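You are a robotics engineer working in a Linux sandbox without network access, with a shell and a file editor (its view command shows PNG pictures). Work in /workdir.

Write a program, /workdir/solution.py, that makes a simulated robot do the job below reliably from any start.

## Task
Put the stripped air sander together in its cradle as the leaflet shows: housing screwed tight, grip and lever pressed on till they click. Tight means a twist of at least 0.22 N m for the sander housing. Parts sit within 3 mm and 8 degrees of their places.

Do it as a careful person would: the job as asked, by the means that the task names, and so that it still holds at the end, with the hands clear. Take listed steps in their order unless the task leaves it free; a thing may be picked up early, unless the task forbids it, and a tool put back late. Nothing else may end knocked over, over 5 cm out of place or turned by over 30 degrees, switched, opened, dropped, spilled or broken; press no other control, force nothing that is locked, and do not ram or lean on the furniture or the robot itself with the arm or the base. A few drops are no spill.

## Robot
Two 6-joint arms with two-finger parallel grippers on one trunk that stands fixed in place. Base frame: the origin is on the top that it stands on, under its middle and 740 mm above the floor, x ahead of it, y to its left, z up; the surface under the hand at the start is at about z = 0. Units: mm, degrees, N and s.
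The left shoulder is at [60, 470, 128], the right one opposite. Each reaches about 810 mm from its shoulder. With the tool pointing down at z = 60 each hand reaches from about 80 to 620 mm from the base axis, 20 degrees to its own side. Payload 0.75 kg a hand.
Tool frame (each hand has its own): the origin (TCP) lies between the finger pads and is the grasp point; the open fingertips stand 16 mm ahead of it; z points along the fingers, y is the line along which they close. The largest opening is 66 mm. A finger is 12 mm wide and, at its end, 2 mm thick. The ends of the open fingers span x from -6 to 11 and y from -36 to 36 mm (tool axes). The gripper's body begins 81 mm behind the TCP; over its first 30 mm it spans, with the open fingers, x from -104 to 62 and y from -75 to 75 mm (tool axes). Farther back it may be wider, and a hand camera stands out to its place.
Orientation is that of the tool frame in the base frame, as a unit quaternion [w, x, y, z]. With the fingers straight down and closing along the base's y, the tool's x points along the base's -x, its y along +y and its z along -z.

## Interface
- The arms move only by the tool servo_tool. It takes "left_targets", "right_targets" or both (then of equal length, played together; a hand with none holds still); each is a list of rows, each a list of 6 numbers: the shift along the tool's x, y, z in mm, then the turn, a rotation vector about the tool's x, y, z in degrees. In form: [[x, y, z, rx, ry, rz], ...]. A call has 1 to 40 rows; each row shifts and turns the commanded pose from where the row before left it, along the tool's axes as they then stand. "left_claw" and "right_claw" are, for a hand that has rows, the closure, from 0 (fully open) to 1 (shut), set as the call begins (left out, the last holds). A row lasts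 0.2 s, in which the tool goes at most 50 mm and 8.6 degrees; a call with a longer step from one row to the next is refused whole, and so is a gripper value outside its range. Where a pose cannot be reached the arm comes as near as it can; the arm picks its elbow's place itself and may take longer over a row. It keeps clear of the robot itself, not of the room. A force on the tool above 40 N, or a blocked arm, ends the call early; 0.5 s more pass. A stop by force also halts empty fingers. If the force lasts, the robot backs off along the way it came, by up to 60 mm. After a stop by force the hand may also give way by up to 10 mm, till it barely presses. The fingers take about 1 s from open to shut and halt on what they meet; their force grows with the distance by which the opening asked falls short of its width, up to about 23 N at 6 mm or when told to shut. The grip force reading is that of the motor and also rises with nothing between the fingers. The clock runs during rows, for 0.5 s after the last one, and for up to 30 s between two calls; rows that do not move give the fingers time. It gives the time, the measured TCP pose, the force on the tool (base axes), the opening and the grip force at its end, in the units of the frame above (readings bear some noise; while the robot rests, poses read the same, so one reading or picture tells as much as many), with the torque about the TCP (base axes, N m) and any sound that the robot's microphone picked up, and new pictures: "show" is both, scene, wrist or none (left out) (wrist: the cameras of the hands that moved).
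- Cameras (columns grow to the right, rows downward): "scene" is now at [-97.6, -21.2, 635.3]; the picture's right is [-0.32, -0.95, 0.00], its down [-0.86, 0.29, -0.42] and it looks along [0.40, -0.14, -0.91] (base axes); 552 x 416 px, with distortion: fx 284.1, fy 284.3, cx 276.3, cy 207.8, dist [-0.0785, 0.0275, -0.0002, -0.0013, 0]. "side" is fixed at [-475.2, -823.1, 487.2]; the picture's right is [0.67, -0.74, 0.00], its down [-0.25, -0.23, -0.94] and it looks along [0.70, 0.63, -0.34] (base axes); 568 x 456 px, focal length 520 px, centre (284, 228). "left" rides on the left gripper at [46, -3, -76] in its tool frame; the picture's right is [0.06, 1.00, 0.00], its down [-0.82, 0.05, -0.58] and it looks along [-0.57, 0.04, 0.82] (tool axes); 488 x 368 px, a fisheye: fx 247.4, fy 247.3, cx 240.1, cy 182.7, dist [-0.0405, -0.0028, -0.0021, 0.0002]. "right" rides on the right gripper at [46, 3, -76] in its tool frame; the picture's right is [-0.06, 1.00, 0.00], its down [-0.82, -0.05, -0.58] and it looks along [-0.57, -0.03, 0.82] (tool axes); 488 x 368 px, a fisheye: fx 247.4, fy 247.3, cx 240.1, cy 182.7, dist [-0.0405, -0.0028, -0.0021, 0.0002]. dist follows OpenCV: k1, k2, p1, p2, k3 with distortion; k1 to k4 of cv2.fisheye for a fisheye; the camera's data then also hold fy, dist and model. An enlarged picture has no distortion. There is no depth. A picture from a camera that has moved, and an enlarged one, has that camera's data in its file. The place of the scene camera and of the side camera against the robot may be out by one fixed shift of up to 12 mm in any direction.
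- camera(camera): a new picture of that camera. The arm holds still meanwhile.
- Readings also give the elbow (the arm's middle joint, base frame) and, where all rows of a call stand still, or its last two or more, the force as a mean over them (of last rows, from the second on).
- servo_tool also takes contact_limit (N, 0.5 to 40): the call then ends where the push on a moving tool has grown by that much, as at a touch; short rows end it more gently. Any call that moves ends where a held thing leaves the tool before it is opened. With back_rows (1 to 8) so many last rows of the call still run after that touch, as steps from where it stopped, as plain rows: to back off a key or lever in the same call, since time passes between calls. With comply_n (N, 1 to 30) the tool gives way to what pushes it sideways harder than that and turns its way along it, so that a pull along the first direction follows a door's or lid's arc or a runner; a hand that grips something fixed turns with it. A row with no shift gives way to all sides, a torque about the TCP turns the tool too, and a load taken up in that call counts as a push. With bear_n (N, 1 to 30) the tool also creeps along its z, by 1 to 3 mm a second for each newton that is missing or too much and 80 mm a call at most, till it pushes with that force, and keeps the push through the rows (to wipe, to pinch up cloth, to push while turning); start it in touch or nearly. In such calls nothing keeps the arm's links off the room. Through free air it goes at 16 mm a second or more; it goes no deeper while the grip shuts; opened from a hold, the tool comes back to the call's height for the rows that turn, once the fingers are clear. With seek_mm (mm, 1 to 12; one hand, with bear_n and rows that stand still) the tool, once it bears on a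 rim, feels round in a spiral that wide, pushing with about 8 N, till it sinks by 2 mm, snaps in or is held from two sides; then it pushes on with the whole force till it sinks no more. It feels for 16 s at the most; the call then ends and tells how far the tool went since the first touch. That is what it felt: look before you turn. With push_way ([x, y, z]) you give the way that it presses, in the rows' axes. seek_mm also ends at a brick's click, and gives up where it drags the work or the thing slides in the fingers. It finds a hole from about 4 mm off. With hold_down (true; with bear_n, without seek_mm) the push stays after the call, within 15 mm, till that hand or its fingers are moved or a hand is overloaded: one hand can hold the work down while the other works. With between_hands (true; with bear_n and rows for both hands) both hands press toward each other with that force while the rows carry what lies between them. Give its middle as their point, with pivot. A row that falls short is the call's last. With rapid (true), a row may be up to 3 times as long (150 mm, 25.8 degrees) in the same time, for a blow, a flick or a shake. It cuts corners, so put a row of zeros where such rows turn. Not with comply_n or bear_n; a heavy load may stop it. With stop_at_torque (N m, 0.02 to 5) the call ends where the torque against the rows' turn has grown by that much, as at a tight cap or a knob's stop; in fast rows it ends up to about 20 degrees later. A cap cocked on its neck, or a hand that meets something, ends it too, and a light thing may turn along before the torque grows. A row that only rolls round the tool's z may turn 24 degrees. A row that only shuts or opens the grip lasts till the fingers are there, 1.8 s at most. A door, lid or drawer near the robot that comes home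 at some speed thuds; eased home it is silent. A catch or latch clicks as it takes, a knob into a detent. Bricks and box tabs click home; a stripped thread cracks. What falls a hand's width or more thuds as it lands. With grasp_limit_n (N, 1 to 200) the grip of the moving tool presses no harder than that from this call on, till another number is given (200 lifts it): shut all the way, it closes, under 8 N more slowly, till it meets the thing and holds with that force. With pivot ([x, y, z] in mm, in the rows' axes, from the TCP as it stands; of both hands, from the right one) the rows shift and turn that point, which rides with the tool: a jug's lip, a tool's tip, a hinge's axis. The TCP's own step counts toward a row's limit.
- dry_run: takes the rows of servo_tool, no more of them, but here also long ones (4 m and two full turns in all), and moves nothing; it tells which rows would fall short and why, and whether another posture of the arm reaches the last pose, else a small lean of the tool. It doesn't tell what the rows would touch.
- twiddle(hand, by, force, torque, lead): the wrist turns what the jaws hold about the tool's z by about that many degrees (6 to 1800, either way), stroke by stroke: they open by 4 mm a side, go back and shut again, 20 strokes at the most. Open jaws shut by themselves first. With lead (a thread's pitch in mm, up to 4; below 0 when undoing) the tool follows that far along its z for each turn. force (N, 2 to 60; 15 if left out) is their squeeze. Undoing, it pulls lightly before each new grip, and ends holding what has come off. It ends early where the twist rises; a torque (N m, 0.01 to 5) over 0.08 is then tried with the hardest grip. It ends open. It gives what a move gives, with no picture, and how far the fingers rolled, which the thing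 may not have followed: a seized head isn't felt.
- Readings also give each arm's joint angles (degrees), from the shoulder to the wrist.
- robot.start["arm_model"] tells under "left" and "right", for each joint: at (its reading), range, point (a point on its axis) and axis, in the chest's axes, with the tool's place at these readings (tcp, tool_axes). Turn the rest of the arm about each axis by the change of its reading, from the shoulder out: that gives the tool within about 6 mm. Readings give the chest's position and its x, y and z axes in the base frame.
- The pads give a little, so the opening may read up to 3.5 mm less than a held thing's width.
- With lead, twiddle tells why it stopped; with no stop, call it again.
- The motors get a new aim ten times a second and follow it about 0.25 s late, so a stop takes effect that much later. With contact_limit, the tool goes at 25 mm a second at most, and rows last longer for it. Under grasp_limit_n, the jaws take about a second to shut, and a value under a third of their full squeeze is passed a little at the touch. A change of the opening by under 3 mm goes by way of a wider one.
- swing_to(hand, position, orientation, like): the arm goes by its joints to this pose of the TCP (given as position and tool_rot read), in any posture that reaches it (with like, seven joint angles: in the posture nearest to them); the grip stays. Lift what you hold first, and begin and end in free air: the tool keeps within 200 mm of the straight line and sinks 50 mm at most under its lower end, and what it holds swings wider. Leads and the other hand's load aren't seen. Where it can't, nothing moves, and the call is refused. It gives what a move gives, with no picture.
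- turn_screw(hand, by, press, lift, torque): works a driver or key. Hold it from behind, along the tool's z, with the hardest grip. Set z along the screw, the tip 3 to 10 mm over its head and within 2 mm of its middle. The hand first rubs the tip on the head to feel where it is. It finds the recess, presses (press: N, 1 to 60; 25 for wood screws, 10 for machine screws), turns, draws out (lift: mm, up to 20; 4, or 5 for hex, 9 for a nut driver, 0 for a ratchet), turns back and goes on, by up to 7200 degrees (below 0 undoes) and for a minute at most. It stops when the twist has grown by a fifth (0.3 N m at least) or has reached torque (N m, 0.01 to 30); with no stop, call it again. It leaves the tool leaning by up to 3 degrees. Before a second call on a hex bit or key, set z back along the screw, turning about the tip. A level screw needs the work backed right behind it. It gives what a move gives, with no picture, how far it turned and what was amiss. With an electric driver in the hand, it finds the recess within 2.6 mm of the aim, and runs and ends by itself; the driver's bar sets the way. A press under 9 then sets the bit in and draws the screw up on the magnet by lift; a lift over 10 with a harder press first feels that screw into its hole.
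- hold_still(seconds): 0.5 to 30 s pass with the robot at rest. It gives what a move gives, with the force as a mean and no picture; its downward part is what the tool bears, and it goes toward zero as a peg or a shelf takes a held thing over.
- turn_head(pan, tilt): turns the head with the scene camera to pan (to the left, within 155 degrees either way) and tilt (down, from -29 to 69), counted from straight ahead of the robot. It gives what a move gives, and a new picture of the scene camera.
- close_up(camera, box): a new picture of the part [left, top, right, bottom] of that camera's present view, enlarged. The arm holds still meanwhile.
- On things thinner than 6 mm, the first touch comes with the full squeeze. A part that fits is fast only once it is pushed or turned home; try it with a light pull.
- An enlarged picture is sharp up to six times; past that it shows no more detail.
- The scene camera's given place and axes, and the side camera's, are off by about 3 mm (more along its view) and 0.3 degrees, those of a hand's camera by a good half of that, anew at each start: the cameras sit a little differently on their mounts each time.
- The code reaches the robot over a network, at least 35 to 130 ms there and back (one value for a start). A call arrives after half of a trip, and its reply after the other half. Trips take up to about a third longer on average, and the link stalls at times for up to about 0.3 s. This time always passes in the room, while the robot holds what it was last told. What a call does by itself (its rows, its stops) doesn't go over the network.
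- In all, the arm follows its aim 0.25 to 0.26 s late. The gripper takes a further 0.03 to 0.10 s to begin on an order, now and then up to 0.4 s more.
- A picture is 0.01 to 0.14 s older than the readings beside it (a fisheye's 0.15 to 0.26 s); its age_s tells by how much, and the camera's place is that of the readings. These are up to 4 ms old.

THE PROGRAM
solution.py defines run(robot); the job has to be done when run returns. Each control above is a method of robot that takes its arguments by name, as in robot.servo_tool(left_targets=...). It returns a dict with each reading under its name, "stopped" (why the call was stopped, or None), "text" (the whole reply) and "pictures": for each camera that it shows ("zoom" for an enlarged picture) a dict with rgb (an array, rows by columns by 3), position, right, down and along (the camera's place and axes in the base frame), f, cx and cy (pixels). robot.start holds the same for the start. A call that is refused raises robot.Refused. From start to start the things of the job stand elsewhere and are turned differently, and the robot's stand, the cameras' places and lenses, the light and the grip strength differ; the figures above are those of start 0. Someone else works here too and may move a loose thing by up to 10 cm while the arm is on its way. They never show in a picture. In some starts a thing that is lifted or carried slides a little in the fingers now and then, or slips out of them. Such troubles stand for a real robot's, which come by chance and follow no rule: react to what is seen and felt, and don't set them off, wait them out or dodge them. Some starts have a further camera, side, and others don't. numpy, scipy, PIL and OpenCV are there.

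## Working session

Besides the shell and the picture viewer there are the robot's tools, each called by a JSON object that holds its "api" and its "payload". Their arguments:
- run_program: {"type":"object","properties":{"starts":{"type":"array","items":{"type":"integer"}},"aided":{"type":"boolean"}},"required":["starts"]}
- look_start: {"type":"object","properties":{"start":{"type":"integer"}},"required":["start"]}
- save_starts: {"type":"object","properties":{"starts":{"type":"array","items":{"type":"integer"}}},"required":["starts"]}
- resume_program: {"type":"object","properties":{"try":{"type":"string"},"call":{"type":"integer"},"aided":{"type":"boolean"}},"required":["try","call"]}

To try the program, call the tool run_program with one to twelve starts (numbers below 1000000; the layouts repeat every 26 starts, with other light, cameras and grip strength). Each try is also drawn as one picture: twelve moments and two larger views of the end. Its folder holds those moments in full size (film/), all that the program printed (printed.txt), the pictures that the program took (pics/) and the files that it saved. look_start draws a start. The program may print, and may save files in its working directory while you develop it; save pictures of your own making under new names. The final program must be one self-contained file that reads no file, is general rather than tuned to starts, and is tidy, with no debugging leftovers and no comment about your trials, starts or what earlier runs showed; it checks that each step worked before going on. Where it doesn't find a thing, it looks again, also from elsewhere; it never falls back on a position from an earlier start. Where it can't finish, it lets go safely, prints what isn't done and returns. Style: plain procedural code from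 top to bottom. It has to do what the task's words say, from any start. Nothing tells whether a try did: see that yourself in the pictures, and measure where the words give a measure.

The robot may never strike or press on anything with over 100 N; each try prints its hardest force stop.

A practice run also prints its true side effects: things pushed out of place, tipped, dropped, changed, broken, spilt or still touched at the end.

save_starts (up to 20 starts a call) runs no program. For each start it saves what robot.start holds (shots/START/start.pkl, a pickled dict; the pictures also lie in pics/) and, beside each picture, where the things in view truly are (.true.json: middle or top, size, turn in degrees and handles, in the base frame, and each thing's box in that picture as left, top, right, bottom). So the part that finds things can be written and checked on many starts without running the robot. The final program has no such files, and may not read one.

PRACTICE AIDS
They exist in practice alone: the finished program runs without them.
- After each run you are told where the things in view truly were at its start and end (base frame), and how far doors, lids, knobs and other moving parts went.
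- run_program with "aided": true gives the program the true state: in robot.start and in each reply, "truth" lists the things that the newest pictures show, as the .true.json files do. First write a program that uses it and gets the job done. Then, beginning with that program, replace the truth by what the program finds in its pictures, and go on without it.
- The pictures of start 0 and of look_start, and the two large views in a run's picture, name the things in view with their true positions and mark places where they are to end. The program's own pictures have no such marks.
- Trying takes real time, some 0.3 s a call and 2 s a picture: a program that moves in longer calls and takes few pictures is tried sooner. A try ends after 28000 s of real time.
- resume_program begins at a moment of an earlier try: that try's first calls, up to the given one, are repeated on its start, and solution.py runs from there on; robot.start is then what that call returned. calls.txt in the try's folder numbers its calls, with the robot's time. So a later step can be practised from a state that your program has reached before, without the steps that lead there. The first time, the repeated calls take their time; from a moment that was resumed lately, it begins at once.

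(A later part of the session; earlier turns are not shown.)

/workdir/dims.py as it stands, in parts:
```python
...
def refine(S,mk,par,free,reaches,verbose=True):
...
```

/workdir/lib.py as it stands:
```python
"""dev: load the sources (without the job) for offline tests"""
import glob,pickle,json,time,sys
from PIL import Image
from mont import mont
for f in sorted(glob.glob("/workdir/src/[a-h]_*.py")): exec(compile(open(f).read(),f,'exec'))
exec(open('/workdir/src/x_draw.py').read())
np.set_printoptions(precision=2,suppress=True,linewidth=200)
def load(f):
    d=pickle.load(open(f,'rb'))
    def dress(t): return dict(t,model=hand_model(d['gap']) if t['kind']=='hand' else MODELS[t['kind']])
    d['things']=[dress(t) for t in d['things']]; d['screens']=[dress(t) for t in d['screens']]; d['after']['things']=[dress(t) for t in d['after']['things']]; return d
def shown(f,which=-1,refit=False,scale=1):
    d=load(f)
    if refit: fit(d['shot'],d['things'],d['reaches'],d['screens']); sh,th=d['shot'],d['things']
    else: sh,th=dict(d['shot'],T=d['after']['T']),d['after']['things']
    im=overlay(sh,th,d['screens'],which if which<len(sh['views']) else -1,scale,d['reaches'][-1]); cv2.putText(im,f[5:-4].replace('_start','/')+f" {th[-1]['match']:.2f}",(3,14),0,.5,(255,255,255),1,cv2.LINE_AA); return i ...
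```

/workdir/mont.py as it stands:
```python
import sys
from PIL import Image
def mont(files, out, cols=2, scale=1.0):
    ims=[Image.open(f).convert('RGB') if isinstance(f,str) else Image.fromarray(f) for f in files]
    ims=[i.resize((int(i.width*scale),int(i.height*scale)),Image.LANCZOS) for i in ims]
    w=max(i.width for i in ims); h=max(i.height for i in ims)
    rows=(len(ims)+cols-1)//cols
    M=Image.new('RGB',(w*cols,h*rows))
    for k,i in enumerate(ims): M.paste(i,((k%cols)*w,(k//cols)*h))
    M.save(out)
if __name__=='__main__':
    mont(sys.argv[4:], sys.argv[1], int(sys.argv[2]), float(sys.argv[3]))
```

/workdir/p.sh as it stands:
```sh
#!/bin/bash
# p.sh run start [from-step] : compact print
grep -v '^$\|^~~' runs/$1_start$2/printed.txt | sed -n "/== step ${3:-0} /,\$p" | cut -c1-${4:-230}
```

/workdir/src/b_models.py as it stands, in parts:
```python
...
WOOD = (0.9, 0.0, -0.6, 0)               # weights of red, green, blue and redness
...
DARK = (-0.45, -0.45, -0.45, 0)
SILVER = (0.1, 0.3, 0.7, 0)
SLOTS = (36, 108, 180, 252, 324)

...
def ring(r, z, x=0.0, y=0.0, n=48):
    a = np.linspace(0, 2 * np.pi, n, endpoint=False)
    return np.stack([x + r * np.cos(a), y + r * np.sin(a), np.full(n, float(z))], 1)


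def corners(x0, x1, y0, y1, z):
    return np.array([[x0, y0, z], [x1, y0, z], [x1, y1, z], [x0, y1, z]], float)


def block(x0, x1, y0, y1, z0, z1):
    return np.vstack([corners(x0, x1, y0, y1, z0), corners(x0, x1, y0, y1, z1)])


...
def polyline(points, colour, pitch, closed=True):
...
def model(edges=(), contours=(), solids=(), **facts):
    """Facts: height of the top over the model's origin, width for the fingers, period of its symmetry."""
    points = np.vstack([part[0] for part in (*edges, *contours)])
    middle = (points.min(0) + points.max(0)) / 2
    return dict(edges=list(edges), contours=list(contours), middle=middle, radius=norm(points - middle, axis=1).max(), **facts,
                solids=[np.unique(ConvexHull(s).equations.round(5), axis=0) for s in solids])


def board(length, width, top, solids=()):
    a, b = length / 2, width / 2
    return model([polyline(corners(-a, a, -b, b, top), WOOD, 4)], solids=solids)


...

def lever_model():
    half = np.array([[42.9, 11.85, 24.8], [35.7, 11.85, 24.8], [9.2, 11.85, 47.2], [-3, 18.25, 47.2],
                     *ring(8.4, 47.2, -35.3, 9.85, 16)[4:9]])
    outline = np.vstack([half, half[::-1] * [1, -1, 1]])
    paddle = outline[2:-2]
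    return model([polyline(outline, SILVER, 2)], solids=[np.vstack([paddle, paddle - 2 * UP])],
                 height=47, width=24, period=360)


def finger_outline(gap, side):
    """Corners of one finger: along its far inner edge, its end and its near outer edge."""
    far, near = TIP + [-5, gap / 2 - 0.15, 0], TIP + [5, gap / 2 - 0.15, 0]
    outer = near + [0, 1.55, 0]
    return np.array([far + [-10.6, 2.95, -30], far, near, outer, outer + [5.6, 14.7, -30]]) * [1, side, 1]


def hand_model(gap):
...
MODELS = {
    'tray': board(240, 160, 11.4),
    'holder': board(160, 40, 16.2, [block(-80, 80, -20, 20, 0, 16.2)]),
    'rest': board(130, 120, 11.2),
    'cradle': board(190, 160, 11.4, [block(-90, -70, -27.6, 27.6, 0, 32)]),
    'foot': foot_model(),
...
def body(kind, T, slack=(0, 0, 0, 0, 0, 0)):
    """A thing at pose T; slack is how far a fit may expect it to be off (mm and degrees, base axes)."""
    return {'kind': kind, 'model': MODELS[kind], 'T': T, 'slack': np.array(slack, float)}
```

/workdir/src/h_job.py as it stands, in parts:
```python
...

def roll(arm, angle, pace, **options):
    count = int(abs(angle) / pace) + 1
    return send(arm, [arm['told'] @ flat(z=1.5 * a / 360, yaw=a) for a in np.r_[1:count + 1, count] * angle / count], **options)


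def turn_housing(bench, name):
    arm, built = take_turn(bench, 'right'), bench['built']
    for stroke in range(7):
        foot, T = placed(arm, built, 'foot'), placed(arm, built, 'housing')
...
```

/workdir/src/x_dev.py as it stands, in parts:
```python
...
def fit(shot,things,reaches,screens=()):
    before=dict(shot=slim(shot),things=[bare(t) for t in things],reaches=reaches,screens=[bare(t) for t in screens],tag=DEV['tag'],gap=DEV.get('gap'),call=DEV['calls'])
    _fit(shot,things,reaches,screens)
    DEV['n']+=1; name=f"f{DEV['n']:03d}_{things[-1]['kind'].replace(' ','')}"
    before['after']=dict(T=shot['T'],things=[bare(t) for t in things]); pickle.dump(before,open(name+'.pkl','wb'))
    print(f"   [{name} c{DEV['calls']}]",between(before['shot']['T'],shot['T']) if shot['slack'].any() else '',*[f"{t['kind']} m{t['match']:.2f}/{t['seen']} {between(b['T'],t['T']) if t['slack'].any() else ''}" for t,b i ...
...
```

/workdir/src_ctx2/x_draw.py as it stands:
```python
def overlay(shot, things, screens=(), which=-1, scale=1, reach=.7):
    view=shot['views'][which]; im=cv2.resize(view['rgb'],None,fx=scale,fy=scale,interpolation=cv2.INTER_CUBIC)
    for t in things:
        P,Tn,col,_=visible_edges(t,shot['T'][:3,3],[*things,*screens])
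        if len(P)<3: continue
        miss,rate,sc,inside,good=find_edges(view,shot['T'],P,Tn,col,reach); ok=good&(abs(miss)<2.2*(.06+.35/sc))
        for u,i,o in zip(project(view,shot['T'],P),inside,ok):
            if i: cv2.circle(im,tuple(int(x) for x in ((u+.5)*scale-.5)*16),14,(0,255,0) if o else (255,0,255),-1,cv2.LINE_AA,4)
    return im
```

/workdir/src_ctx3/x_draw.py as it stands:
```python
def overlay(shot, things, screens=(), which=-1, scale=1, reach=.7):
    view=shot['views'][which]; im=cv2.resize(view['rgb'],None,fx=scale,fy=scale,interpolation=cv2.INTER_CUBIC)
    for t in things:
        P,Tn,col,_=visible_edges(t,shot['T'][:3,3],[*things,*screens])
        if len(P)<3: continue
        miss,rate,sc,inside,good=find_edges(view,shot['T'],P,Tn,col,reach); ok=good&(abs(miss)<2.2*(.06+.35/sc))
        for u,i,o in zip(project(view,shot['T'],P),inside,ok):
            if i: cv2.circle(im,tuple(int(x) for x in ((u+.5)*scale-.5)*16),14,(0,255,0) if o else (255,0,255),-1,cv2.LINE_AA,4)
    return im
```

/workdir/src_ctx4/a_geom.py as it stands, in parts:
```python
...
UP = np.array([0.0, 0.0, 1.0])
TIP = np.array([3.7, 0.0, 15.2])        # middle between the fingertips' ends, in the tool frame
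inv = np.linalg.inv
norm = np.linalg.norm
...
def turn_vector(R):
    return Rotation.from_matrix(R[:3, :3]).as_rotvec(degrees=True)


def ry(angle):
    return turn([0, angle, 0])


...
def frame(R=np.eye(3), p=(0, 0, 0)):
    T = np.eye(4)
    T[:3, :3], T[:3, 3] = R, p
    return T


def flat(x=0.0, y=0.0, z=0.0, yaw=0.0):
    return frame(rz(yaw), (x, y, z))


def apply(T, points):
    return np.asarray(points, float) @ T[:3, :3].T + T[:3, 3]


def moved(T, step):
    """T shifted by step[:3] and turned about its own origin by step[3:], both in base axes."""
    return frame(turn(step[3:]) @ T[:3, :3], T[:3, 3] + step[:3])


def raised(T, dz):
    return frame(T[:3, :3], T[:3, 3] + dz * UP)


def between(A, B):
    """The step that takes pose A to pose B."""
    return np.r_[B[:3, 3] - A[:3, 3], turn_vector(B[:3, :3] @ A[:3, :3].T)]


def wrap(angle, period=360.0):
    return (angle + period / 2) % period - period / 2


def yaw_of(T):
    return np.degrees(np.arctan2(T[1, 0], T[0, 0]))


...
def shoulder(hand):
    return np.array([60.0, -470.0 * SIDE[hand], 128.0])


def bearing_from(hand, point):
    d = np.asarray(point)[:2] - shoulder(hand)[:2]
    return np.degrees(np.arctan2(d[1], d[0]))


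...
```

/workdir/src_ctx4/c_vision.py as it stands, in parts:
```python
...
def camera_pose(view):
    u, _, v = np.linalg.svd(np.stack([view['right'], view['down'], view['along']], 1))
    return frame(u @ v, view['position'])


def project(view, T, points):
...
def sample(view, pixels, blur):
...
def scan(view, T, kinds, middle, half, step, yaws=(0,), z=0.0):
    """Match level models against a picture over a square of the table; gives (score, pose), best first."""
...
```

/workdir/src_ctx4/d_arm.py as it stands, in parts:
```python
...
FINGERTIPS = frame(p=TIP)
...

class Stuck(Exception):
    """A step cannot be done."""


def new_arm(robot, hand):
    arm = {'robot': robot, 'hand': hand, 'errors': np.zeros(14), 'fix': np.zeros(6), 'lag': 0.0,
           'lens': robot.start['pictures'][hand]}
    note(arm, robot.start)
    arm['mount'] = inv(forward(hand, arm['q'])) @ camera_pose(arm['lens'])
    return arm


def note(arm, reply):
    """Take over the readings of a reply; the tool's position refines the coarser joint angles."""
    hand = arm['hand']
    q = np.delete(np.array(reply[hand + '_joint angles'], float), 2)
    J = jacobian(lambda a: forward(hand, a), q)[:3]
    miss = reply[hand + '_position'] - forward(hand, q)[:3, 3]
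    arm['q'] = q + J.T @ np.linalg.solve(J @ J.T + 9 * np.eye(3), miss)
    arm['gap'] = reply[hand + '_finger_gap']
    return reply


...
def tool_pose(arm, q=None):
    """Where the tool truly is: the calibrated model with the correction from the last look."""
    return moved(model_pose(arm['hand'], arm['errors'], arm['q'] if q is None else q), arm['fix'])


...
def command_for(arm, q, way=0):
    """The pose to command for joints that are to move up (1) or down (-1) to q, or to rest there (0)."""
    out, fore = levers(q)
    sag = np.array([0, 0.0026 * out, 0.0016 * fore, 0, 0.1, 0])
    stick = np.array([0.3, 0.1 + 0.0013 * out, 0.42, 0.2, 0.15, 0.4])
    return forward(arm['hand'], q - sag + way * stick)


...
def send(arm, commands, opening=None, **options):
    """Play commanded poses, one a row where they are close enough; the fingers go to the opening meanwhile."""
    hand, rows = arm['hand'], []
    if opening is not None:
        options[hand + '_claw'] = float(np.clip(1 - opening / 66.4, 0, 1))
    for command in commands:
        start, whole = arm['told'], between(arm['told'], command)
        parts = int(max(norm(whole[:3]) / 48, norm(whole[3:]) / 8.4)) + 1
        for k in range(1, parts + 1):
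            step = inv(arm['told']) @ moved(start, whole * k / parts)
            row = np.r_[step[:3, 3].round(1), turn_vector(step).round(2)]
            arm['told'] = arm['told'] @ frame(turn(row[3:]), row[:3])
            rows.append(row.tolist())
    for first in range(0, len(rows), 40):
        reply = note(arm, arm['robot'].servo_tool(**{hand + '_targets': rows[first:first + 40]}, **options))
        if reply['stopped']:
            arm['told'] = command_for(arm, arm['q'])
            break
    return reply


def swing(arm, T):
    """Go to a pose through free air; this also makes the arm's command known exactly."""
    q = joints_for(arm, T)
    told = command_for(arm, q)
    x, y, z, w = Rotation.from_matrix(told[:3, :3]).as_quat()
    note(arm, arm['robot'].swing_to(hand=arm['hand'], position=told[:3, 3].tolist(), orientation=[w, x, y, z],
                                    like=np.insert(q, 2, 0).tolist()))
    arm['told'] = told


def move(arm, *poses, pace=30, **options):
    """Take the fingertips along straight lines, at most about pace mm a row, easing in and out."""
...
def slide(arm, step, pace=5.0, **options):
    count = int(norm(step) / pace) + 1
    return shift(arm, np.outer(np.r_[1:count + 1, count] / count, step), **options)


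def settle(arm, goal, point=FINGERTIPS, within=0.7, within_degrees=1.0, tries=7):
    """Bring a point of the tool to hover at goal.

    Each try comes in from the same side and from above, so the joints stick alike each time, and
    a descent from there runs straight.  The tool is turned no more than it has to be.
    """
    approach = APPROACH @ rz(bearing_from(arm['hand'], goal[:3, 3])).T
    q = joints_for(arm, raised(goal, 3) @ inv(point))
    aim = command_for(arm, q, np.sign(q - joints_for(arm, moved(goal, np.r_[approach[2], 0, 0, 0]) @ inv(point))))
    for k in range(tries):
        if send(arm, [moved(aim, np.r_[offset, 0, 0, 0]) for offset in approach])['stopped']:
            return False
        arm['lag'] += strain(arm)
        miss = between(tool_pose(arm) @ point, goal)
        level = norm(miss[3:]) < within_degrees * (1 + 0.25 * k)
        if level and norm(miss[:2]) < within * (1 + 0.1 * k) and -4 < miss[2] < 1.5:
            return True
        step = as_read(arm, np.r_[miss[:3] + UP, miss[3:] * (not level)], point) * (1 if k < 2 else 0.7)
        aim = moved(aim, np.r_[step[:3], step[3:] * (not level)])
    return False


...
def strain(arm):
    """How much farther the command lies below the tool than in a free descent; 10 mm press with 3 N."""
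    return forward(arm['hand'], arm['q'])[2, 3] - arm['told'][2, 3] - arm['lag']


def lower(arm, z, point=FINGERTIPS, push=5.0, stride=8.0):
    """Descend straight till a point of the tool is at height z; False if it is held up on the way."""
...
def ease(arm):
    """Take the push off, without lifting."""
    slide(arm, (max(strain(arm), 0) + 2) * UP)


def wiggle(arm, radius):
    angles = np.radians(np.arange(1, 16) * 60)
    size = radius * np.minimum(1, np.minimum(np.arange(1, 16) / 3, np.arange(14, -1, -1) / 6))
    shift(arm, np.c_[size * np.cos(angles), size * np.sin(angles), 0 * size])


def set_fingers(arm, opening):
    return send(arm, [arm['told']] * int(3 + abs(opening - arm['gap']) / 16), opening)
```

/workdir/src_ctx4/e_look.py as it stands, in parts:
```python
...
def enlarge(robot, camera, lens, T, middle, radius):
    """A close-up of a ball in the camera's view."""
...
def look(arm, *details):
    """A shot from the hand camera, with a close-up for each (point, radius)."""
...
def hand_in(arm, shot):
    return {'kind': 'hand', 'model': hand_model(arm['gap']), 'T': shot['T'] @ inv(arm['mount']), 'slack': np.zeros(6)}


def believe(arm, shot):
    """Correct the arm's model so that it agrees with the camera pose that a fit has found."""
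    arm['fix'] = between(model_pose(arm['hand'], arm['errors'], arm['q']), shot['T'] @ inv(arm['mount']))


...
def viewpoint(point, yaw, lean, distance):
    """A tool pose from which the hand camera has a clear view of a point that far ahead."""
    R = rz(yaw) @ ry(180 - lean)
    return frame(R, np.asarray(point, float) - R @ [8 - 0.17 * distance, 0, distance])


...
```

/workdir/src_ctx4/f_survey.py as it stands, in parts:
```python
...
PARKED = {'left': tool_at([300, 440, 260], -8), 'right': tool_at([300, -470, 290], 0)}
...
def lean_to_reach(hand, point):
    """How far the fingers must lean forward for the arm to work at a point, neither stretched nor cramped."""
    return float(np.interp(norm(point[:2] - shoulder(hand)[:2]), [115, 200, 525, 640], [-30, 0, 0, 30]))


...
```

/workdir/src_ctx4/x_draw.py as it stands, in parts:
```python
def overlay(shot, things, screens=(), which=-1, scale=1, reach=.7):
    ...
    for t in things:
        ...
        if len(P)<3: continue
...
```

View /workdir/tmp/a.png

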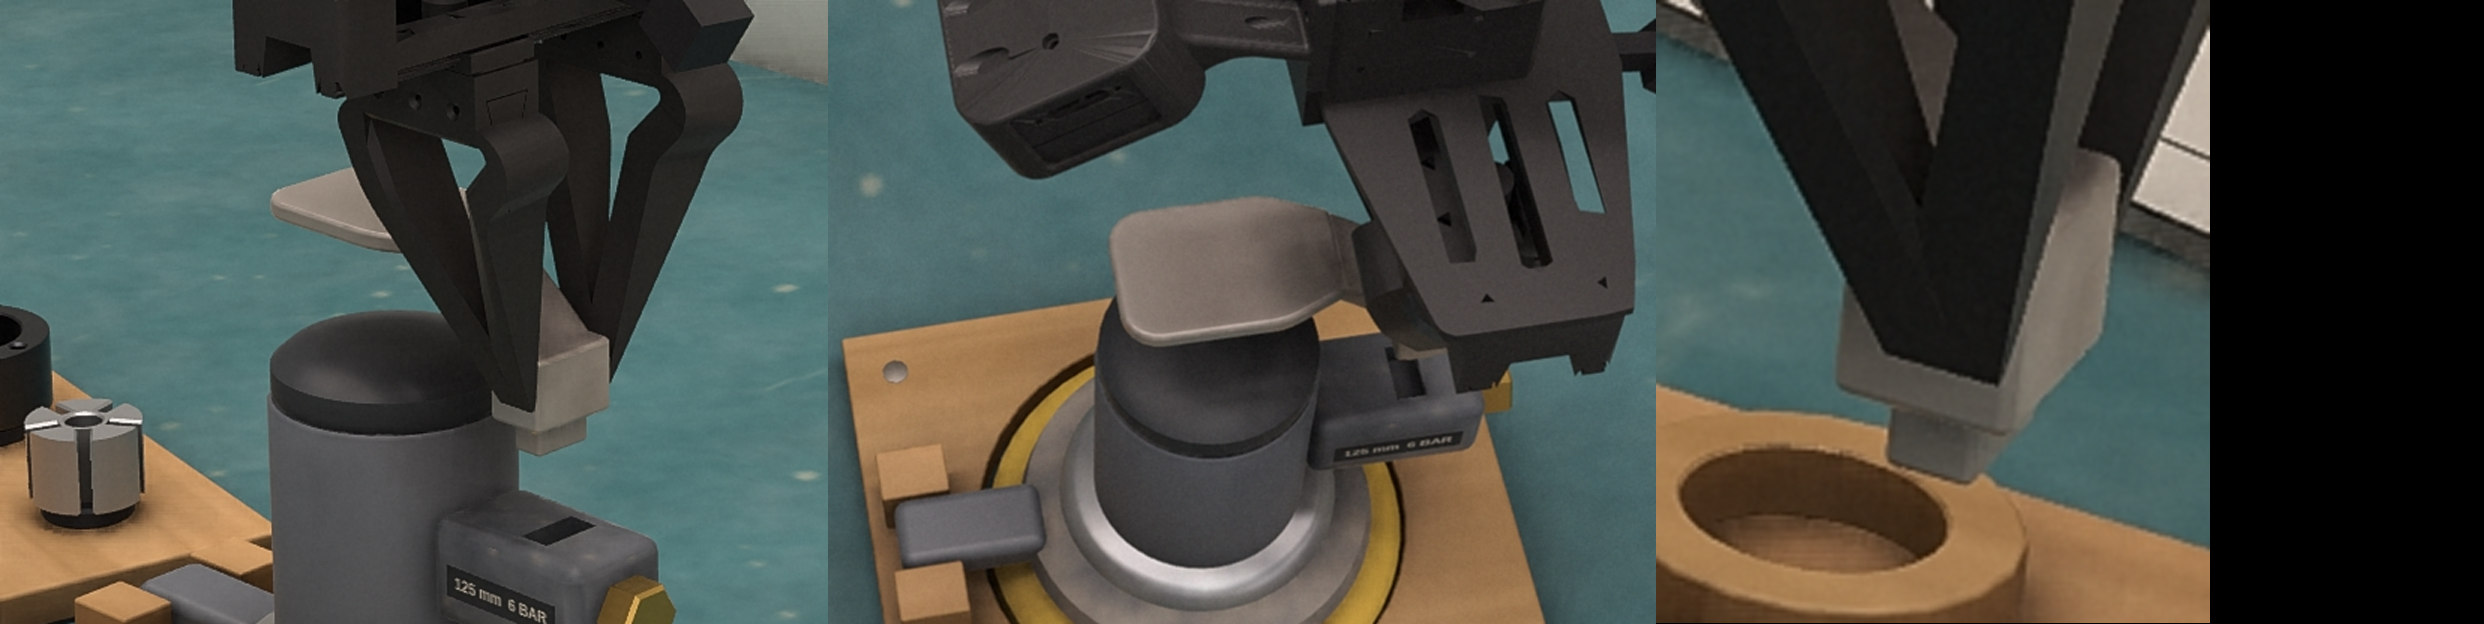

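```bash
cd /workdir && sed -n 40,60p dims.py; cat > t24.py <<'E'
from dims import *
def mk(p):
    half = np.array([[p['xe'], p['w'], p['zb']],[p['xe'], p['w'], p['zt']], [p['xc'], p['w'], p['zt']], [p['xr'], p['w'], p['zp']], [p['xs'], p['wp'], p['zp']],
                     *ring(p['r'], p['zp'], p['xp']+p['r'], p['wp']-p['r'], 16)[4:9]])
    outline = np.vstack([half, half[::-1] * [1, -1, 1]])
    paddle = outline[3:-3]; ramp=outline[[2,3,-4,-3]]
    top=outline[[-2,1]]
    return {'lever':model([polyline(outline[1:-1], None, 2,False),polyline(top,None,1,False),polyline(outline[[-2,-1,0,1]],None,1,False)], solids=[np.vstack([paddle, paddle - 3 * UP]),np.vstack([ramp,ramp-6*UP]),block(28,p['xe'],-12,12,6,p['zt'])],height=47, width=24, period=360)}
par=dict(xe=43.7,w=11.85,zb=6.3,zt=24.6,xc=35.7,xr=9.2,zp=47,xs=-3,wp=18.5,r=8.4,xp=-43.7)
R='runs/029_start0/'
S=[load(R+f+'_lever.pkl') for f in('f042','f043','f045','f101')]
a=dict(S[0]['after']['things'][0],slack=np.array([2,2,.3,.3,.3,2.]))
S[0]['things']=[a]; S[1]['things']=[a]; S[1]['shot']['slack']=np.array([1,1,1,.2,.2,.2])
S[2]['things'][0]['slack']=np.array([2,2,2,2,2,2.]); S[3]['things'][0]['slack']=np.array([5,5,5,8,8,8.])
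S=S[:3]
par=refine(S,mk,par,['xe','w','zb','zt','xr','xs','wp','r','xp','zp'],(3,2,1.5,1,.7,.5,.5,.4,.4))
for d in S: print(d['things'][0]['T'][:3,3],d['things'][0]['match'],turn_vector(d['things'][0]['T']))
d=S[2]; print('held',inv(d['screens'][0]['T'])@d['things'][0]['T'])
mont([overlay(d['shot'],d['things'],d['screens'],-1,1,.4) for d in S],'tmp/a.png',3,1.3)
E
python3 t24.py
```

```text
            sp=np.maximum(w*reach,1.5*noise); W=(1+((y-J@x)/sp)**2)**-2/(2*sp)**2; H=(J.T*W)@J+np.eye(len(slack)); x=np.linalg.solve(H,(J.T*W)@y-so)
        x*=slack; par=dict(par,**{k:par[k]+x[i] for i,k in enumerate(free)})
        for m in movers: m['T']=moved(m['T'],x[idx[id(m)]:][:6])
    if verbose:
        sd=np.sqrt(np.diag(np.linalg.inv(H)))*slack
        print(' '.join(f'{k}={par[k]:.2f}±{sd[i]:.2f}' for i,k in enumerate(free)))
        print(' | '.join(f'{k[0]}{k[1]} {s[0]/max(s[1],1):.2f} {np.median(s[2]) if s[2] else 0:+.2f}' for k,s in sorted(stat.items())))
    return par
def after(f):
    d=load(f); return dict(shot=dict(d['shot'],T=d['after']['T']),things=d['after']['things'],screens=d['screens'])
def ortho(shot,F,x0,x1,y0,y1,z,ppm=8,grid=5,which=-1):
    X,Y=np.meshgrid(np.arange(x0,x1,1/ppm),np.arange(y1,y0,-1/ppm)); v=shot['views'][which]
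    u=project(v,shot['T'],apply(F,np.dstack([X,Y,0*X+z]))).astype(np.float32); im=cv2.remap(v['rgb'],u,None,cv2.INTER_CUBIC)
    for x in np.arange(np.ceil(x0/grid),x1/grid)*grid:
        for y in np.arange(np.ceil(y0/grid),y1/grid)*grid:
            cv2.drawMarker(im,(int(round((x-x0)*ppm)),int(round((y1-y)*ppm))),(255,0,255) if x and y else (0,255,255),0,3)
    return im
xe=43.05±1.11 w=11.79±0.11 zb=5.06±1.69 zt=24.53±1.50 xr=10.60±1.26 xs=-5.29±1.26 wp=18.19±0.13 r=8.54±0.50 xp=-43.36±1.21 zp=46.31±1.29
lever0 0.79 -0.00 | lever1 0.97 +0.00 | lever2 0.82 +0.00
[ 276.15 -459.33   12.76] 0.9285714285714286 [  0.05   0.01 -83.54]
[ 276.15 -459.33   12.76] 0.9285714285714286 [  0.05   0.01 -83.54]
[ 216.77 -116.84  107.32] 0.6631016042780749 [ -1.    -1.21 -91.41]
held [[  1.     0.02  -0.01 -33.53]
 [  0.02  -1.     0.    -0.65]
 [ -0.01  -0.    -1.    27.18]
 [  0.     0.     0.     1.  ]]
```

View /workdir/tmp/a.png

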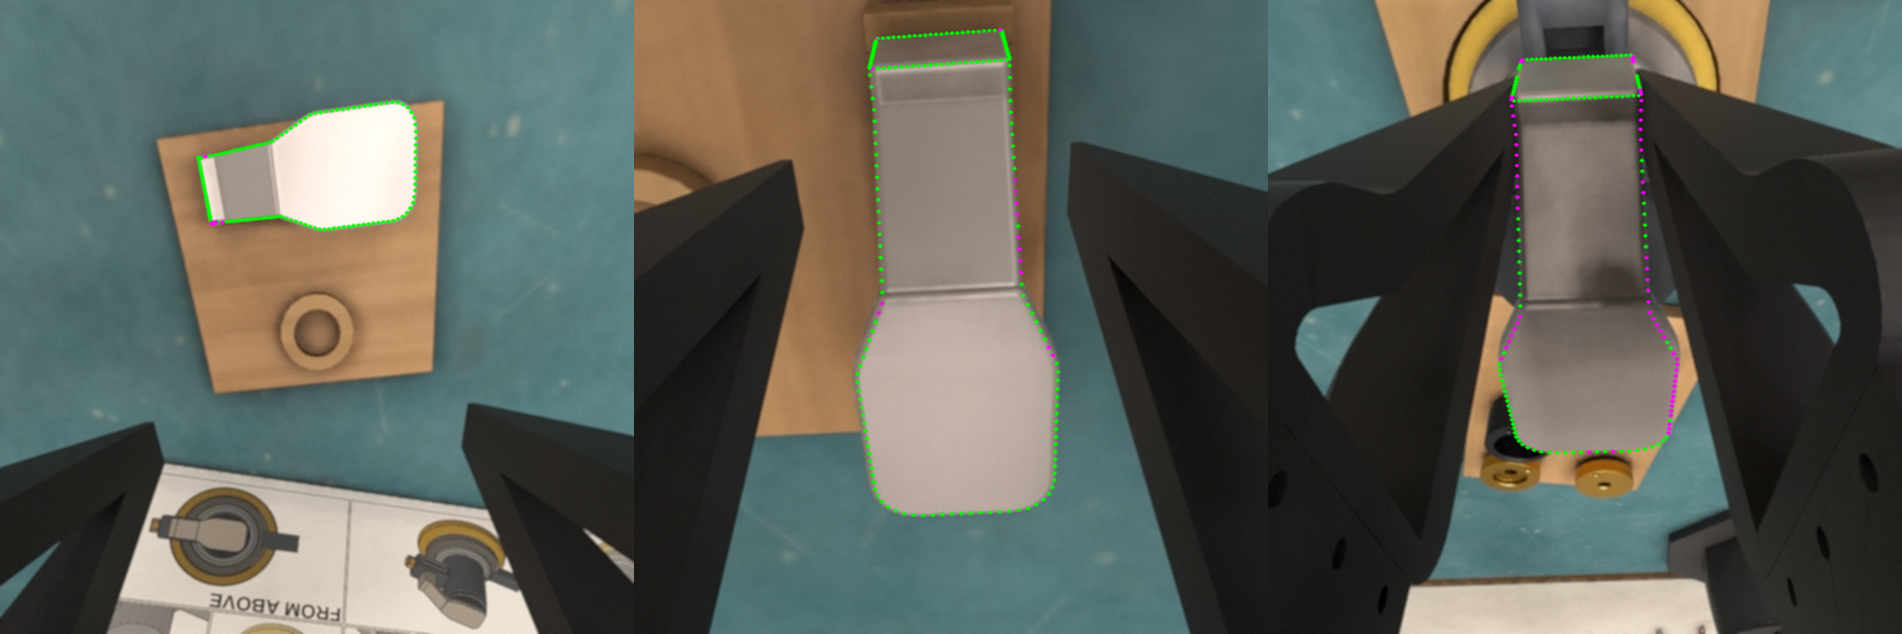

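```bash
cd /workdir && for s in 0 1 3 5; do grep -B1 '^\(bearing\|lower plate\|cylinder\|rotor\|upper plate\|vane\)' runs/025_start$s/printed.txt | grep '\[f' | sed 's/^ *\[f[0-9]*_\([a-z]*\) c[0-9]*\] */\1 /' | awk '{printf "%s %s | ", $1, ($3 ~ /^m/ ? $3 : $4)}'; echo; done; for s in 0 1 3 5; do grep  '^\(bearing\|lower plate\|cylinder\|rotor\|upper plate\|vane\)' runs/025_start$s/printed.txt | tr -s ' ' | tr '\n' ';'; echo; done
```

```text
bearing m0.97/80 | lowerplate m0.99/225 | cylinder m0.95/330 | rotor m0.95/137 | vane m0.00/0 | vane m0.00/0 | vane m0.00/0 | vane m0.00/0 | 
bearing m1.00/79 | lowerplate m0.98/226 | cylinder m0.91/330 | rotor m0.88/134 | vane m0.00/0 | vane m0.00/0 | vane m0.00/0 | vane m0.00/0 | vane m0.00/0 | upperplate m0.96/296 | bearing m0.93/101 | 
bearing m0.97/80 | lowerplate m0.98/245 | cylinder m0.84/329 | rotor m0.00/0 | vane m0.00/0 | vane m0.00/0 | vane m0.00/0 | vane m0.00/0 | 
bearing m1.00/80 | lowerplate m0.99/225 | cylinder m0.94/330 | rotor m0.90/138 | vane m0.00/0 | vane m0.00/0 | vane m0.00/0 | vane m0.00/0 | vane m0.00/0 | upperplate m0.96/296 | bearing m0.98/101 | 
bearing [ 0.04 0.09 -0.78 -0.29 -0.12 0.36];lower plate [-0.24 0.04 -0.8 -0.08 -0.19 0.79];cylinder [-0.36 0.36 0.08 -0.01 0.09 -0.33];rotor [-0.31 0.22 0.2 0.1 -0.12 0.39];vane 1 None;vane 2 None;vane 3 None;vane 4 None;
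bearing [-0.03 -0.16 -1.14 -0.08 -0.11 0.12];lower plate [-0. 0.06 -0.66 -0.15 -0.41 -0.06];cylinder [-0.11 0.14 -0.31 -0.27 0.03 -0.53];rotor [ 0.12 0.51 0.1 -0.07 -0.08 0.55];vane 1 None;vane 2 None;vane 3 None;vane 4 None;vane 5 None;upper plate [-0.45 0.1 -0.34 -0.26 -0.5 0.49];bearing [ 0.09 -0.1 1.87 2.22 -4.89 0.2 ];
bearing [-0.05 -0.07 -0.82 -0.35 -0.25 -0.01];lower plate [ 0.02 -0.08 -0.28 -0.2 -0.25 0.1 ];cylinder [-0.57 0.39 -0.11 -0.1 0.11 1.53];rotor None;vane 1 None;vane 2 None;vane 3 None;vane 4 None;
bearing [ 0.05 -0.06 -0.97 -0.14 -0.05 0.1 ];lower plate [-0.05 -0.2 -0.85 -0.2 -0.23 0.62];cylinder [-0.31 0.23 -0.33 -0.19 -0.03 0.3 ];rotor [-0.42 0.56 0.22 -0.1 -0.17 0.52];vane 1 None;vane 2 None;vane 3 None;vane 4 None;vane 5 None;upper plate [-0.38 -0.53 -0.25 -0.22 -0.55 0.42];bearing [ 0.01 -0.2 1.46 4.09 -3.85 0.02];
```

```bash
cd /workdir && ./p.sh 029 0 12 200 | grep '\[f' | head -14; python3 - <<'E'
from lib import *
for f in sorted(glob.glob('runs/029_start0/f0[23]*_housing.pkl'))[:12]:
    d=load(f); t=d['after']['things'][-1]; print(f[-16:],t['matches'][:5])
E
```

```text
   [f024_foot c108] [-0.   -0.22 -0.13  0.02  0.07 -0.08] cradle m1.00/118  foot m0.87/83 [0.22 0.   0.   0.   0.   0.5 ]
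   [f025_housing c108]  housing m0.90/343 [ 0.21  0.02  0.26  0.23 -0.2  -0.67]
   [f026_foot c126] [-0.29  0.25 -0.02  0.03 -0.02 -0.01] cradle m1.00/108  foot m0.90/77 [-0.66 -0.02  0.    0.    0.   -0.07]
   [f027_housing c126]  housing m0.90/386 [ 0.02 -0.24 -0.06  0.2  -0.19  0.82]
   [f028_foot c143] [ 0.06 -0.19 -0.12 -0.   -0.02  0.02] cradle m0.99/114  foot m0.96/70 [ 0.11  0.    0.    0.    0.   -0.55]
   [f029_housing c143]  housing m0.87/401 [ 0.23 -0.67  0.36 -0.29 -0.42  0.69]
   [f030_foot c160] [ 0.13  0.22  0.35  0.03 -0.04  0.05] cradle m1.00/120  foot m0.88/89 [-0.2  -0.02  0.    0.    0.   -0.26]
   [f031_housing c160]  housing m0.86/384 [ 0.01 -0.14 -0.11  0.04 -0.28 -0.29]
   [f032_foot c179] [-0.3   0.16  0.1  -0.01 -0.02 -0.02] cradle m0.99/111  foot m0.86/77 [-0.01  0.02  0.    0.    0.    0.08]
   [f033_housing c179]  housing m0.82/401 [-0.33  0.21  0.35  0.21 -0.08  0.  ]
   [f034_foot c201] [ 0.07 -0.13 -0.14 -0.02  0.03 -0.02] cradle m0.97/107  foot m0.93/71 [-0.47 -0.08  0.    0.    0.    0.11]
   [f035_housing c201]  housing m0.73/401 [ 1.16 -0.98  0.06 -0.43  0.03  1.09]
   [f036_grip c205]  grip m0.92/230 [ 0.88  0.61 -0.17  0.    0.    0.  ]
   [f037_grip c208]  grip m0.95/230 [ 1.02  1.79 -0.32  0.    0.    0.  ]
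f021_housing.pkl [0.88 0.73 1.   0.87 0.68]
f023_housing.pkl [0.82 0.9  1.   0.95 0.61]
f025_housing.pkl [0.86 0.92 0.   0.92 0.62]
f027_housing.pkl [0.84 0.78 1.   0.97 0.77]
f029_housing.pkl [0.86 0.86 0.83 0.92 0.78]
f031_housing.pkl [0.75 0.96 0.68 0.94 0.92]
f033_housing.pkl [0.88 0.84 0.93 0.75 0.81]
f035_housing.pkl [0.87 0.94 0.29 0.9  0.16]
f038_housing.pkl [0.67 0.   1.   0.94 0.78]
```

```bash
cd /workdir && python3 - <<'E'
import re
def sub(f,a,b,n=1):
    s=open(f).read(); assert s.count(a)>=1,(f,a); open(f,'w').write(s.replace(a,b))
# models
s=open('src/b_models.py').read()
a=s.index('def lever_model'); b=s.index('def finger_outline')
s=s[:a]+'''def lever_model():
    half = np.array([[43.1, 11.8, 5.3], [43.1, 11.8, 24.5], [35.7, 11.8, 24.5], [10.5, 11.8, 46.4], [-5, 18.3, 46.4],
                     *ring(8.5, 46.4, -34.9, 9.8, 16)[4:9]])
    outline = np.vstack([half, half[::-1] * [1, -1, 1]])
    ramp, paddle = outline[[2, 3, -4, -3]], outline[3:-3]
    return model([polyline(outline[1:-1], None, 2, False), polyline(outline[[-2, -1, 0, 1]], None, 1)],
                 solids=[block(28, 43.1, -12, 12, 6, 24.5), np.vstack([ramp, ramp - 6 * UP]), np.vstack([paddle, paddle - 3 * UP])],
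                 height=47, width=24, period=360)


'''+s[b:]
s=s.replace("SILVER = (0.1, 0.3, 0.7, 0)\n","")
s=s.replace('''def board(length, width, top, solids=()):
    a, b = length / 2, width / 2
    return model([polyline(corners(-a, a, -b, b, top), WOOD, 4)], solids=solids)''','''def board(length, width, top, solids=()):
    a, b = length / 2, width / 2
    return model([polyline(corners(-a, a, -b, b, top), WOOD, 4)], solids=solids, height=top, width=width, period=180)''')
open('src/b_models.py','w').write(s)
# arm
f='src/d_arm.py'
sub(f,'''class Stuck(Exception):
    """A step cannot be done."""''','''class Mishap(Exception):
    """A try at a step has gone wrong."""''')
sub(f,"""'fix': np.zeros(6), 'lag': 0.0,
           'lens'""","""'fix': np.zeros(6), 'lag': 0.0,
           'load': None, 'crooked': None, 'snapped': False, 'lens'""")
sub(f,"""    arm['gap'] = reply[hand + '_finger_gap']
""","""    arm['gap'] = reply[hand + '_finger_gap']
    arm['snapped'] |= 'snap' in reply['text'] or 'click' in reply['text']
""")
sub(f,"""        if reply['stopped']:
            arm['told'] = command_for(arm, arm['q'])
            break
""","""        if reply['stopped'] or 'out of reach' in reply['text']:
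            arm['told'], arm['adrift'] = command_for(arm, arm['q']), True
            break
""")
sub(f,"    arm['told'] = told\n","    arm['told'], arm['adrift'] = told, False\n")
sub(f,"""        aim = moved(aim, np.r_[step[:3], step[3:] * (not level)])
    return False""","""        aim = moved(aim, np.r_[step[:3], step[3:] * (not level)])
    return norm(miss[:2]) < 3 * within and abs(miss[2]) < 5 and norm(miss[3:]) < 4""")
sub(f,"""def set_fingers""",'''def roll(arm, angle, pace, **options):
    """Turn the tool about its own axis, sinking as the housing's thread does."""
    count = int(angle / pace) + 1
    turns = np.r_[1:count + 1, count] * angle / count
    return send(arm, [arm['told'] @ flat(z=1.5 * a / 360, yaw=a) for a in turns], **options)


def set_fingers''')
sub('src/f_survey.py','Stuck','Mishap')
E
cat > src/g_parts.py <<'E'
# ---------------------------------------------------------------- finding parts

def detail(thing):
    return apply(thing['T'], thing['model']['middle']), thing['model']['radius'] + 10


def loose(kind, T, sideways, up, tilt, twist):
    return body(kind, T, (sideways, sideways, up, tilt, tilt, twist * bool(MODELS[kind]['period'])))


def surroundings(arm, shot):
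    return [hand_in(arm, shot), *(body(name, T) for name, T in arm['places'].items())]


def is_there(shot, part, least):
    """Whether a fitted part is truly there: a vane tells by its colour, the two plates differ by the pocket."""
    if part['kind'] == 'vane':
        view = shot['views'][-1]
        top = project(view, shot['T'], apply(part['T'], [[(x, 0, 20.5) for x in range(-3, 4)]]))
        return part['match'] > least / 2 and np.median(sample(view, top, 1)[..., 3]) > 14
    if 'plate' in part['kind'] and part['match'] > least:
        plate = body('upper plate', part['T'])
        fit(shot, [plate], (1.0,))
        return (plate['matches'][1] > 0.45) == (part['kind'] == 'upper plate')
    return part['match'] > least


def confirm(arm, shot, kind, guess):
    """The pose of a part of this kind that a shot shows near a guess, or None."""
    part = loose(kind, guess, 3, 0.3, 0, 6)
    fit(shot, [part], (3, 2, 1.5, 1, 0.7), surroundings(arm, shot))
    return part['T'] if is_there(shot, part, 0.6) else None


def candidates(view, eye, kind, middle, levels):
    """Scores and poses of what looks like a part of this kind, on any of these levels near middle."""
    yaws = np.arange(0, MODELS[kind]['period'] or 1, 6)
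    return [found for z in levels for found in scan(view, eye, [kind], middle, 135, 1.5, yaws, z)[:3] if found[0] > 0.3]


def look_down(arm, point):
    hand = arm['hand']
    view = viewpoint(point, bearing_from(hand, point), lean_to_reach(hand, point), 185)
    move(arm, raised(tool_pose(arm), 10), view, pace=40, opening=66)
    if arm['adrift']:
        swing(arm, view)
    return dict(look(arm, (point, 135)), slack=np.zeros(6))


def park(arm):
    if norm(tool_pose(arm)[:3, 3] - PARKED[arm['hand']][:3, 3]) > 40:
        move(arm, raised(tool_pose(arm), max(10, 200 - height(arm))), PARKED[arm['hand']], pace=40)


def likely_places(arm, kind, levels):
    """Look over the whole table with the head camera; gives places that may hold the part, best first."""
    robot, found = arm['robot'], []
    park(arm)
    view = robot.turn_head(pan=-10, tilt=62)['pictures']['scene']
    eye = camera_pose(view)
    for x, y in itertools.product((110, 350), (-500, -260, -20, 220)):
        zoom = enlarge(robot, 'scene', view, eye, np.array([x, y, 20.0]), 165)
        found += candidates(zoom, eye, kind, (x, y), levels)
    places = []
    for _, T in sorted(found, key=lambda pair: -pair[0]):
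        if all(norm(T[:3, 3] - place) > 70 for place in places):
            places.append(T[:3, 3])
    return places[:4]


def find(arm, kind, levels, hints=()):
    """The pose of a part that stands on one of these levels; looks first at the hints, then everywhere."""
    for places in hints, None:
        for place in likely_places(arm, kind, levels) if places is None else places:
            shot = look_down(arm, np.r_[place[:2], levels[0] + 10])
            for z in levels:
                for _, guess in candidates(shot['views'][-1], shot['T'], kind, place, [z]):
                    if (T := confirm(arm, shot, kind, guess)) is not None:
                        return T
    raise Mishap(f'cannot find the {kind}')


def find_holder(arm):
    """Look at the vane holder and note where it is now; gives the shot."""
    places = arm['places']
    shot = look_down(arm, places['holder'][:3, 3])
    for _, guess in scan(shot['views'][0], shot['T'], ['holder'], places['holder'][:2, 3], 130, 3, np.arange(0, 180, 3))[:2]:
        holder = loose('holder', guess, 5, 0, 0, 3)
        fit(shot, [holder], (5, 3, 2, 1, 0.8), [hand_in(arm, shot)])
        if holder['match'] > 0.7:
            places['holder'] = holder['T']
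            return shot
    raise Mishap('cannot find the vane holder')


def find_vane(arm):
    """Of the vanes in the holder, the one that is farthest from the shoulder."""
    shot = find_holder(arm)
    stands = [arm['places']['holder'] @ flat(x, 0, 10) for x in range(-64, 65, 32)]
    for stand in sorted(stands, key=lambda T: -norm(T[:3, 3] - shoulder(arm['hand']))):
        if (T := confirm(arm, shot, 'vane', stand)) is not None:
            return T
    raise Mishap('cannot find a vane')


def measure(arm, kind, T):
    """Where a part that should be near T truly is."""
    part = loose(kind, T, 4, 0.5, 5, 4) if kind == 'vane' else loose(kind, T, 4, 2, 0, 5)
    shot = dict(look(arm, detail(part)), slack=np.zeros(6))
    fit(shot, [part], (4, 3, 2, 1, 0.6, 0.4, 0.4), surroundings(arm, shot))
    if not is_there(shot, part, 0.5):
        raise Mishap(f'the {kind} is no longer where it was')
    return part['T']


def facing(kind, T, yaw):
    """Of the poses in which a part looks the same as in T, the one turned nearest to yaw."""
    period = MODELS[kind]['period']
    return T @ flat(yaw=yaw - yaw_of(T) - (wrap(yaw - yaw_of(T), period) if period else 0))


def upright(T, z):
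    """T set upright about the point of its axis at height z."""
    return flat(*apply(T, [0, 0, z]) - z * UP, yaw_of(T))


# ---------------------------------------------------------------- handling parts
# A grasp is the tool's pose in the frame of a part.  arm['load'] is the kind of part in the fingers and
# arm['held'] its pose in the tool frame.  built holds the kind and the pose on the cradle of each part of the work.

SLIPS = sorted(itertools.product((0, 4, -4), (0, 5, -5), (0, 12, -12)), key=np.count_nonzero)
RESTS = sorted(itertools.product((0, 4, 9, 15, 22, 30, 38), (0, 5, -5, 10)), key=np.count_nonzero)


def holding(arm):
    width = MODELS[arm['load']]['width'] if arm['load'] else np.inf
    return max(width - 4.5, 0.8) < arm['gap'] < width + 1.5


def take_hold(arm, kind, T, grasp):
    """Come down on a part that stands at T and shut the fingers on it."""
    tips = T @ grasp @ FINGERTIPS
    if settle(arm, raised(tips, T[2, 3] + MODELS[kind]['height'] + 10 - tips[2, 3]), within=1.0):
        lower(arm, tips[2, 3])
    if height(arm) > tips[2, 3] + 3:
        raise Mishap(f'cannot get the fingers round the {kind}')
    ease(arm)
    set_fingers(arm, 0)
    arm['load'], arm['held'] = kind, inv(tool_pose(arm)) @ T
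    if not holding(arm):
        raise Mishap(f'the fingers have missed the {kind}')


def pick(arm, kind, T, grasp):
    """Take a part from where it was seen."""
    shape, level = MODELS[kind], apply(grasp, TIP)[2]
    over = raised(upright(T, level) @ grasp, shape['height'] - level + 15)
    move(arm, raised(over, 30), over, pace=40, opening=shape['width'] + 12)
    T = upright(measure(arm, kind, T), level)
    take_hold(arm, kind, T, grasp)
    if T[2, 3] < 30:
        arm['home'] = T
    move(arm, raised(tool_pose(arm), 55), pace=10)
    if not holding(arm):
        raise Mishap(f'the {kind} has slipped out of the fingers')


def sight_work(arm, built, guide, part):
    """Take a shot of the work and of a part at it; correct the arm's model, the foot's pose and the guide's.

    Gives the shot and what may hide the part in it.
    """
    cradle = body('cradle', arm['places']['cradle'])
    work = {name: body(kind, cradle['T'] @ T) for name, (kind, T) in built.items()}
    for name in {'foot', guide}:
        work[name]['slack'] = np.array([1, 1, 0, 0, 0, 0.7] if name == 'foot' else [1, 1, 1, 0, 0, 4.0])
    marks = [cradle, *(thing for thing in work.values() if thing['slack'].any())]
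    shot = look(arm, (cradle['T'][:3, 3] + 30 * UP, 110), detail(part))
    fit(shot, marks, (4, 3, 2, 1, 0.6, 0.5), [hand_in(arm, shot), part, *(t for t in work.values() if not t['slack'].any())])
    if cradle['match'] < 0.5:
        raise Mishap('cannot make out the cradle')
    believe(arm, shot)
    for name in {'foot', guide}:
        if work[name]['match'] > 0.5:
            built[name] = (built[name][0], inv(cradle['T']) @ work[name]['T'])
    return dict(shot, slack=np.zeros(6)), [hand_in(arm, shot), *work.values()]


def placed(arm, built, name):
    return arm['places']['cradle'] @ built[name][1]


def best_fit(shot, parts, screens):
    """Fit guesses at a part one after the other, till one is good; gives the best."""
    best = None
    for part in parts:
        fit(shot, [part], (3, 2, 1, 0.6, 0.4, 0.4), screens)
        best = max(best or part, part, key=lambda thing: thing['match'])
        if best['match'] > (0.82 if part['kind'] == 'housing' else 0.7):
            break
    return best


def check_held(arm, built, guide):
    """Measure where the tool is against the work, and how the part sits in the fingers."""
    kind = arm['load']
    shot, screens = sight_work(arm, built, guide, body(kind, tool_pose(arm) @ arm['held']))
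    slips = (FINGERTIPS @ frame(ry(tilt), (dx, 0, dz)) @ inv(FINGERTIPS) for dx, dz, tilt in SLIPS)
    part = best_fit(shot, (loose(kind, tool_pose(arm) @ slip @ arm['held'], 2, 1.5, 3, 3) for slip in slips),
                    [dict(screens[0], model=hand_model(arm['gap'] + 2))])
    if part['match'] < 0.5:
        raise Mishap(f'cannot make out the {kind} in the fingers')
    arm['held'] = inv(tool_pose(arm)) @ part['T']


def inspect(arm, kind, built, guide, seat):
    """Where a part that was put at seat, on the guide, has come to rest."""
    shot, screens = sight_work(arm, built, guide, body(kind, placed(arm, built, guide) @ seat))
    T = placed(arm, built, guide) @ seat
    part = best_fit(shot, (loose(kind, T @ flat(z=z, yaw=yaw), 1, 3, 2, 5) for z, yaw in RESTS), screens)
    if not is_there(shot, part, 0.55) or part['T'][2, 3] < T[2, 3] - 4:
        raise Mishap(f'the {kind} is not on the work')
    return part['T']


def feed(arm, z):
    """Lower the held part to about height z, wiggling it where it catches."""
    for push, radius in ((4, 3), (7, 5), (10, 0)):
        if lower(arm, z, arm['held'], push, 3.5) or height(arm, arm['held']) < z + 2.5:
            return True
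        if radius:
            wiggle(arm, radius)
    return False


def press_home(arm):
    """Press the held part till it is heard to snap in; where it isn't, try it with a light pull."""
    while not arm['snapped'] and strain(arm) < 12 and holding(arm):
        z = height(arm)
        if slide(arm, -2 * UP, pace=1.5)['stopped'] or height(arm, arm['held']) < z - 60:
            break
    return arm['snapped']


def insert(arm, built, guide, seat, entry, end):
    """Bring the held part over its seat on the guide, and down from height entry, where it meets the work, to end."""
    def hovering(clear):
        T = placed(arm, built, guide) @ seat
        return raised(T, entry + clear - T[2, 3])

    kind, high = arm['load'], hovering(15) @ inv(arm['held'])
    move(arm, raised(tool_pose(arm), max(0, high[2, 3] - 10 - tool_pose(arm)[2, 3])), raised(high, 15), high)
    for _ in range(4):
        if not holding(arm):
            return move(arm, raised(high, 15), high)
        check_held(arm, built, guide)
        arm['snapped'] = False
        if settle(arm, hovering(4), arm['held']) and feed(arm, end) and (kind not in ('grip', 'lever') or press_home(arm)):
            return
        ease(arm)
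        move(arm, raised(tool_pose(arm), 18 + entry - height(arm, arm['held'])), pace=10)
    raise Mishap(f'the {kind} does not go in')


def let_go(arm, z):
    """Open the fingers a little and draw them straight up to height z."""
    width = MODELS[arm['load']]['width'] if arm['load'] else arm['gap']
    ease(arm)
    set_fingers(arm, max(width, arm['gap']) + np.clip(width, 5, 8))
    arm['load'] = None
    move(arm, raised(tool_pose(arm), max(z - height(arm), 2)), pace=10)


def put(arm, built, name, guide, seat, entry, end):
    """Put the held part in its place on the guide, let go, and see that it sits there."""
    kind = arm['load']
    insert(arm, built, guide, seat, entry, end)
    let_go(arm, max(118, (placed(arm, built, guide) @ seat)[2, 3] + MODELS[kind]['height'] + 22))
    T = inspect(arm, kind, built, guide, seat)
    miss = between(placed(arm, built, guide) @ seat, T)
    if not (kind in ('grip', 'lever') and arm['snapped']) and (abs(miss) > TOLERANCES.get(kind, TOLERANCES['part'])).any():
        arm['crooked'] = T
        raise Mishap(f'the {kind} does not sit right')
    built[name] = (kind, inv(arm['places']['cradle']) @ T)


TOLERANCES = {'part': (2, 2, 1.6, 3, 3, 7), 'vane': (2.5, 2.5, 3, 8, 8, 12), 'grip': np.zeros(6), 'lever': np.zeros(6)}


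def free_hand(arm):
    """After a mishap: put a part that is still held back where it came from, and draw the hand up."""
    if holding(arm) and height(arm, arm['held']) > arm['home'][2, 3] + 30:
        over = raised(arm['home'], 30) @ inv(arm['held'])
        move(arm, raised(tool_pose(arm), 20), raised(over, 80), over)
        settle(arm, raised(arm['home'], 10), arm['held'])
        feed(arm, arm['home'][2, 3])
    let_go(arm, 150)


def clear_of(floor, grasp):
    """The least height of a part at which the fingers that hold it stay clear of a floor."""
    return floor + 1.5 - apply(grasp, TIP)[2] + 5 * abs(grasp[2, 0])
E
```

```text
(no output)
```

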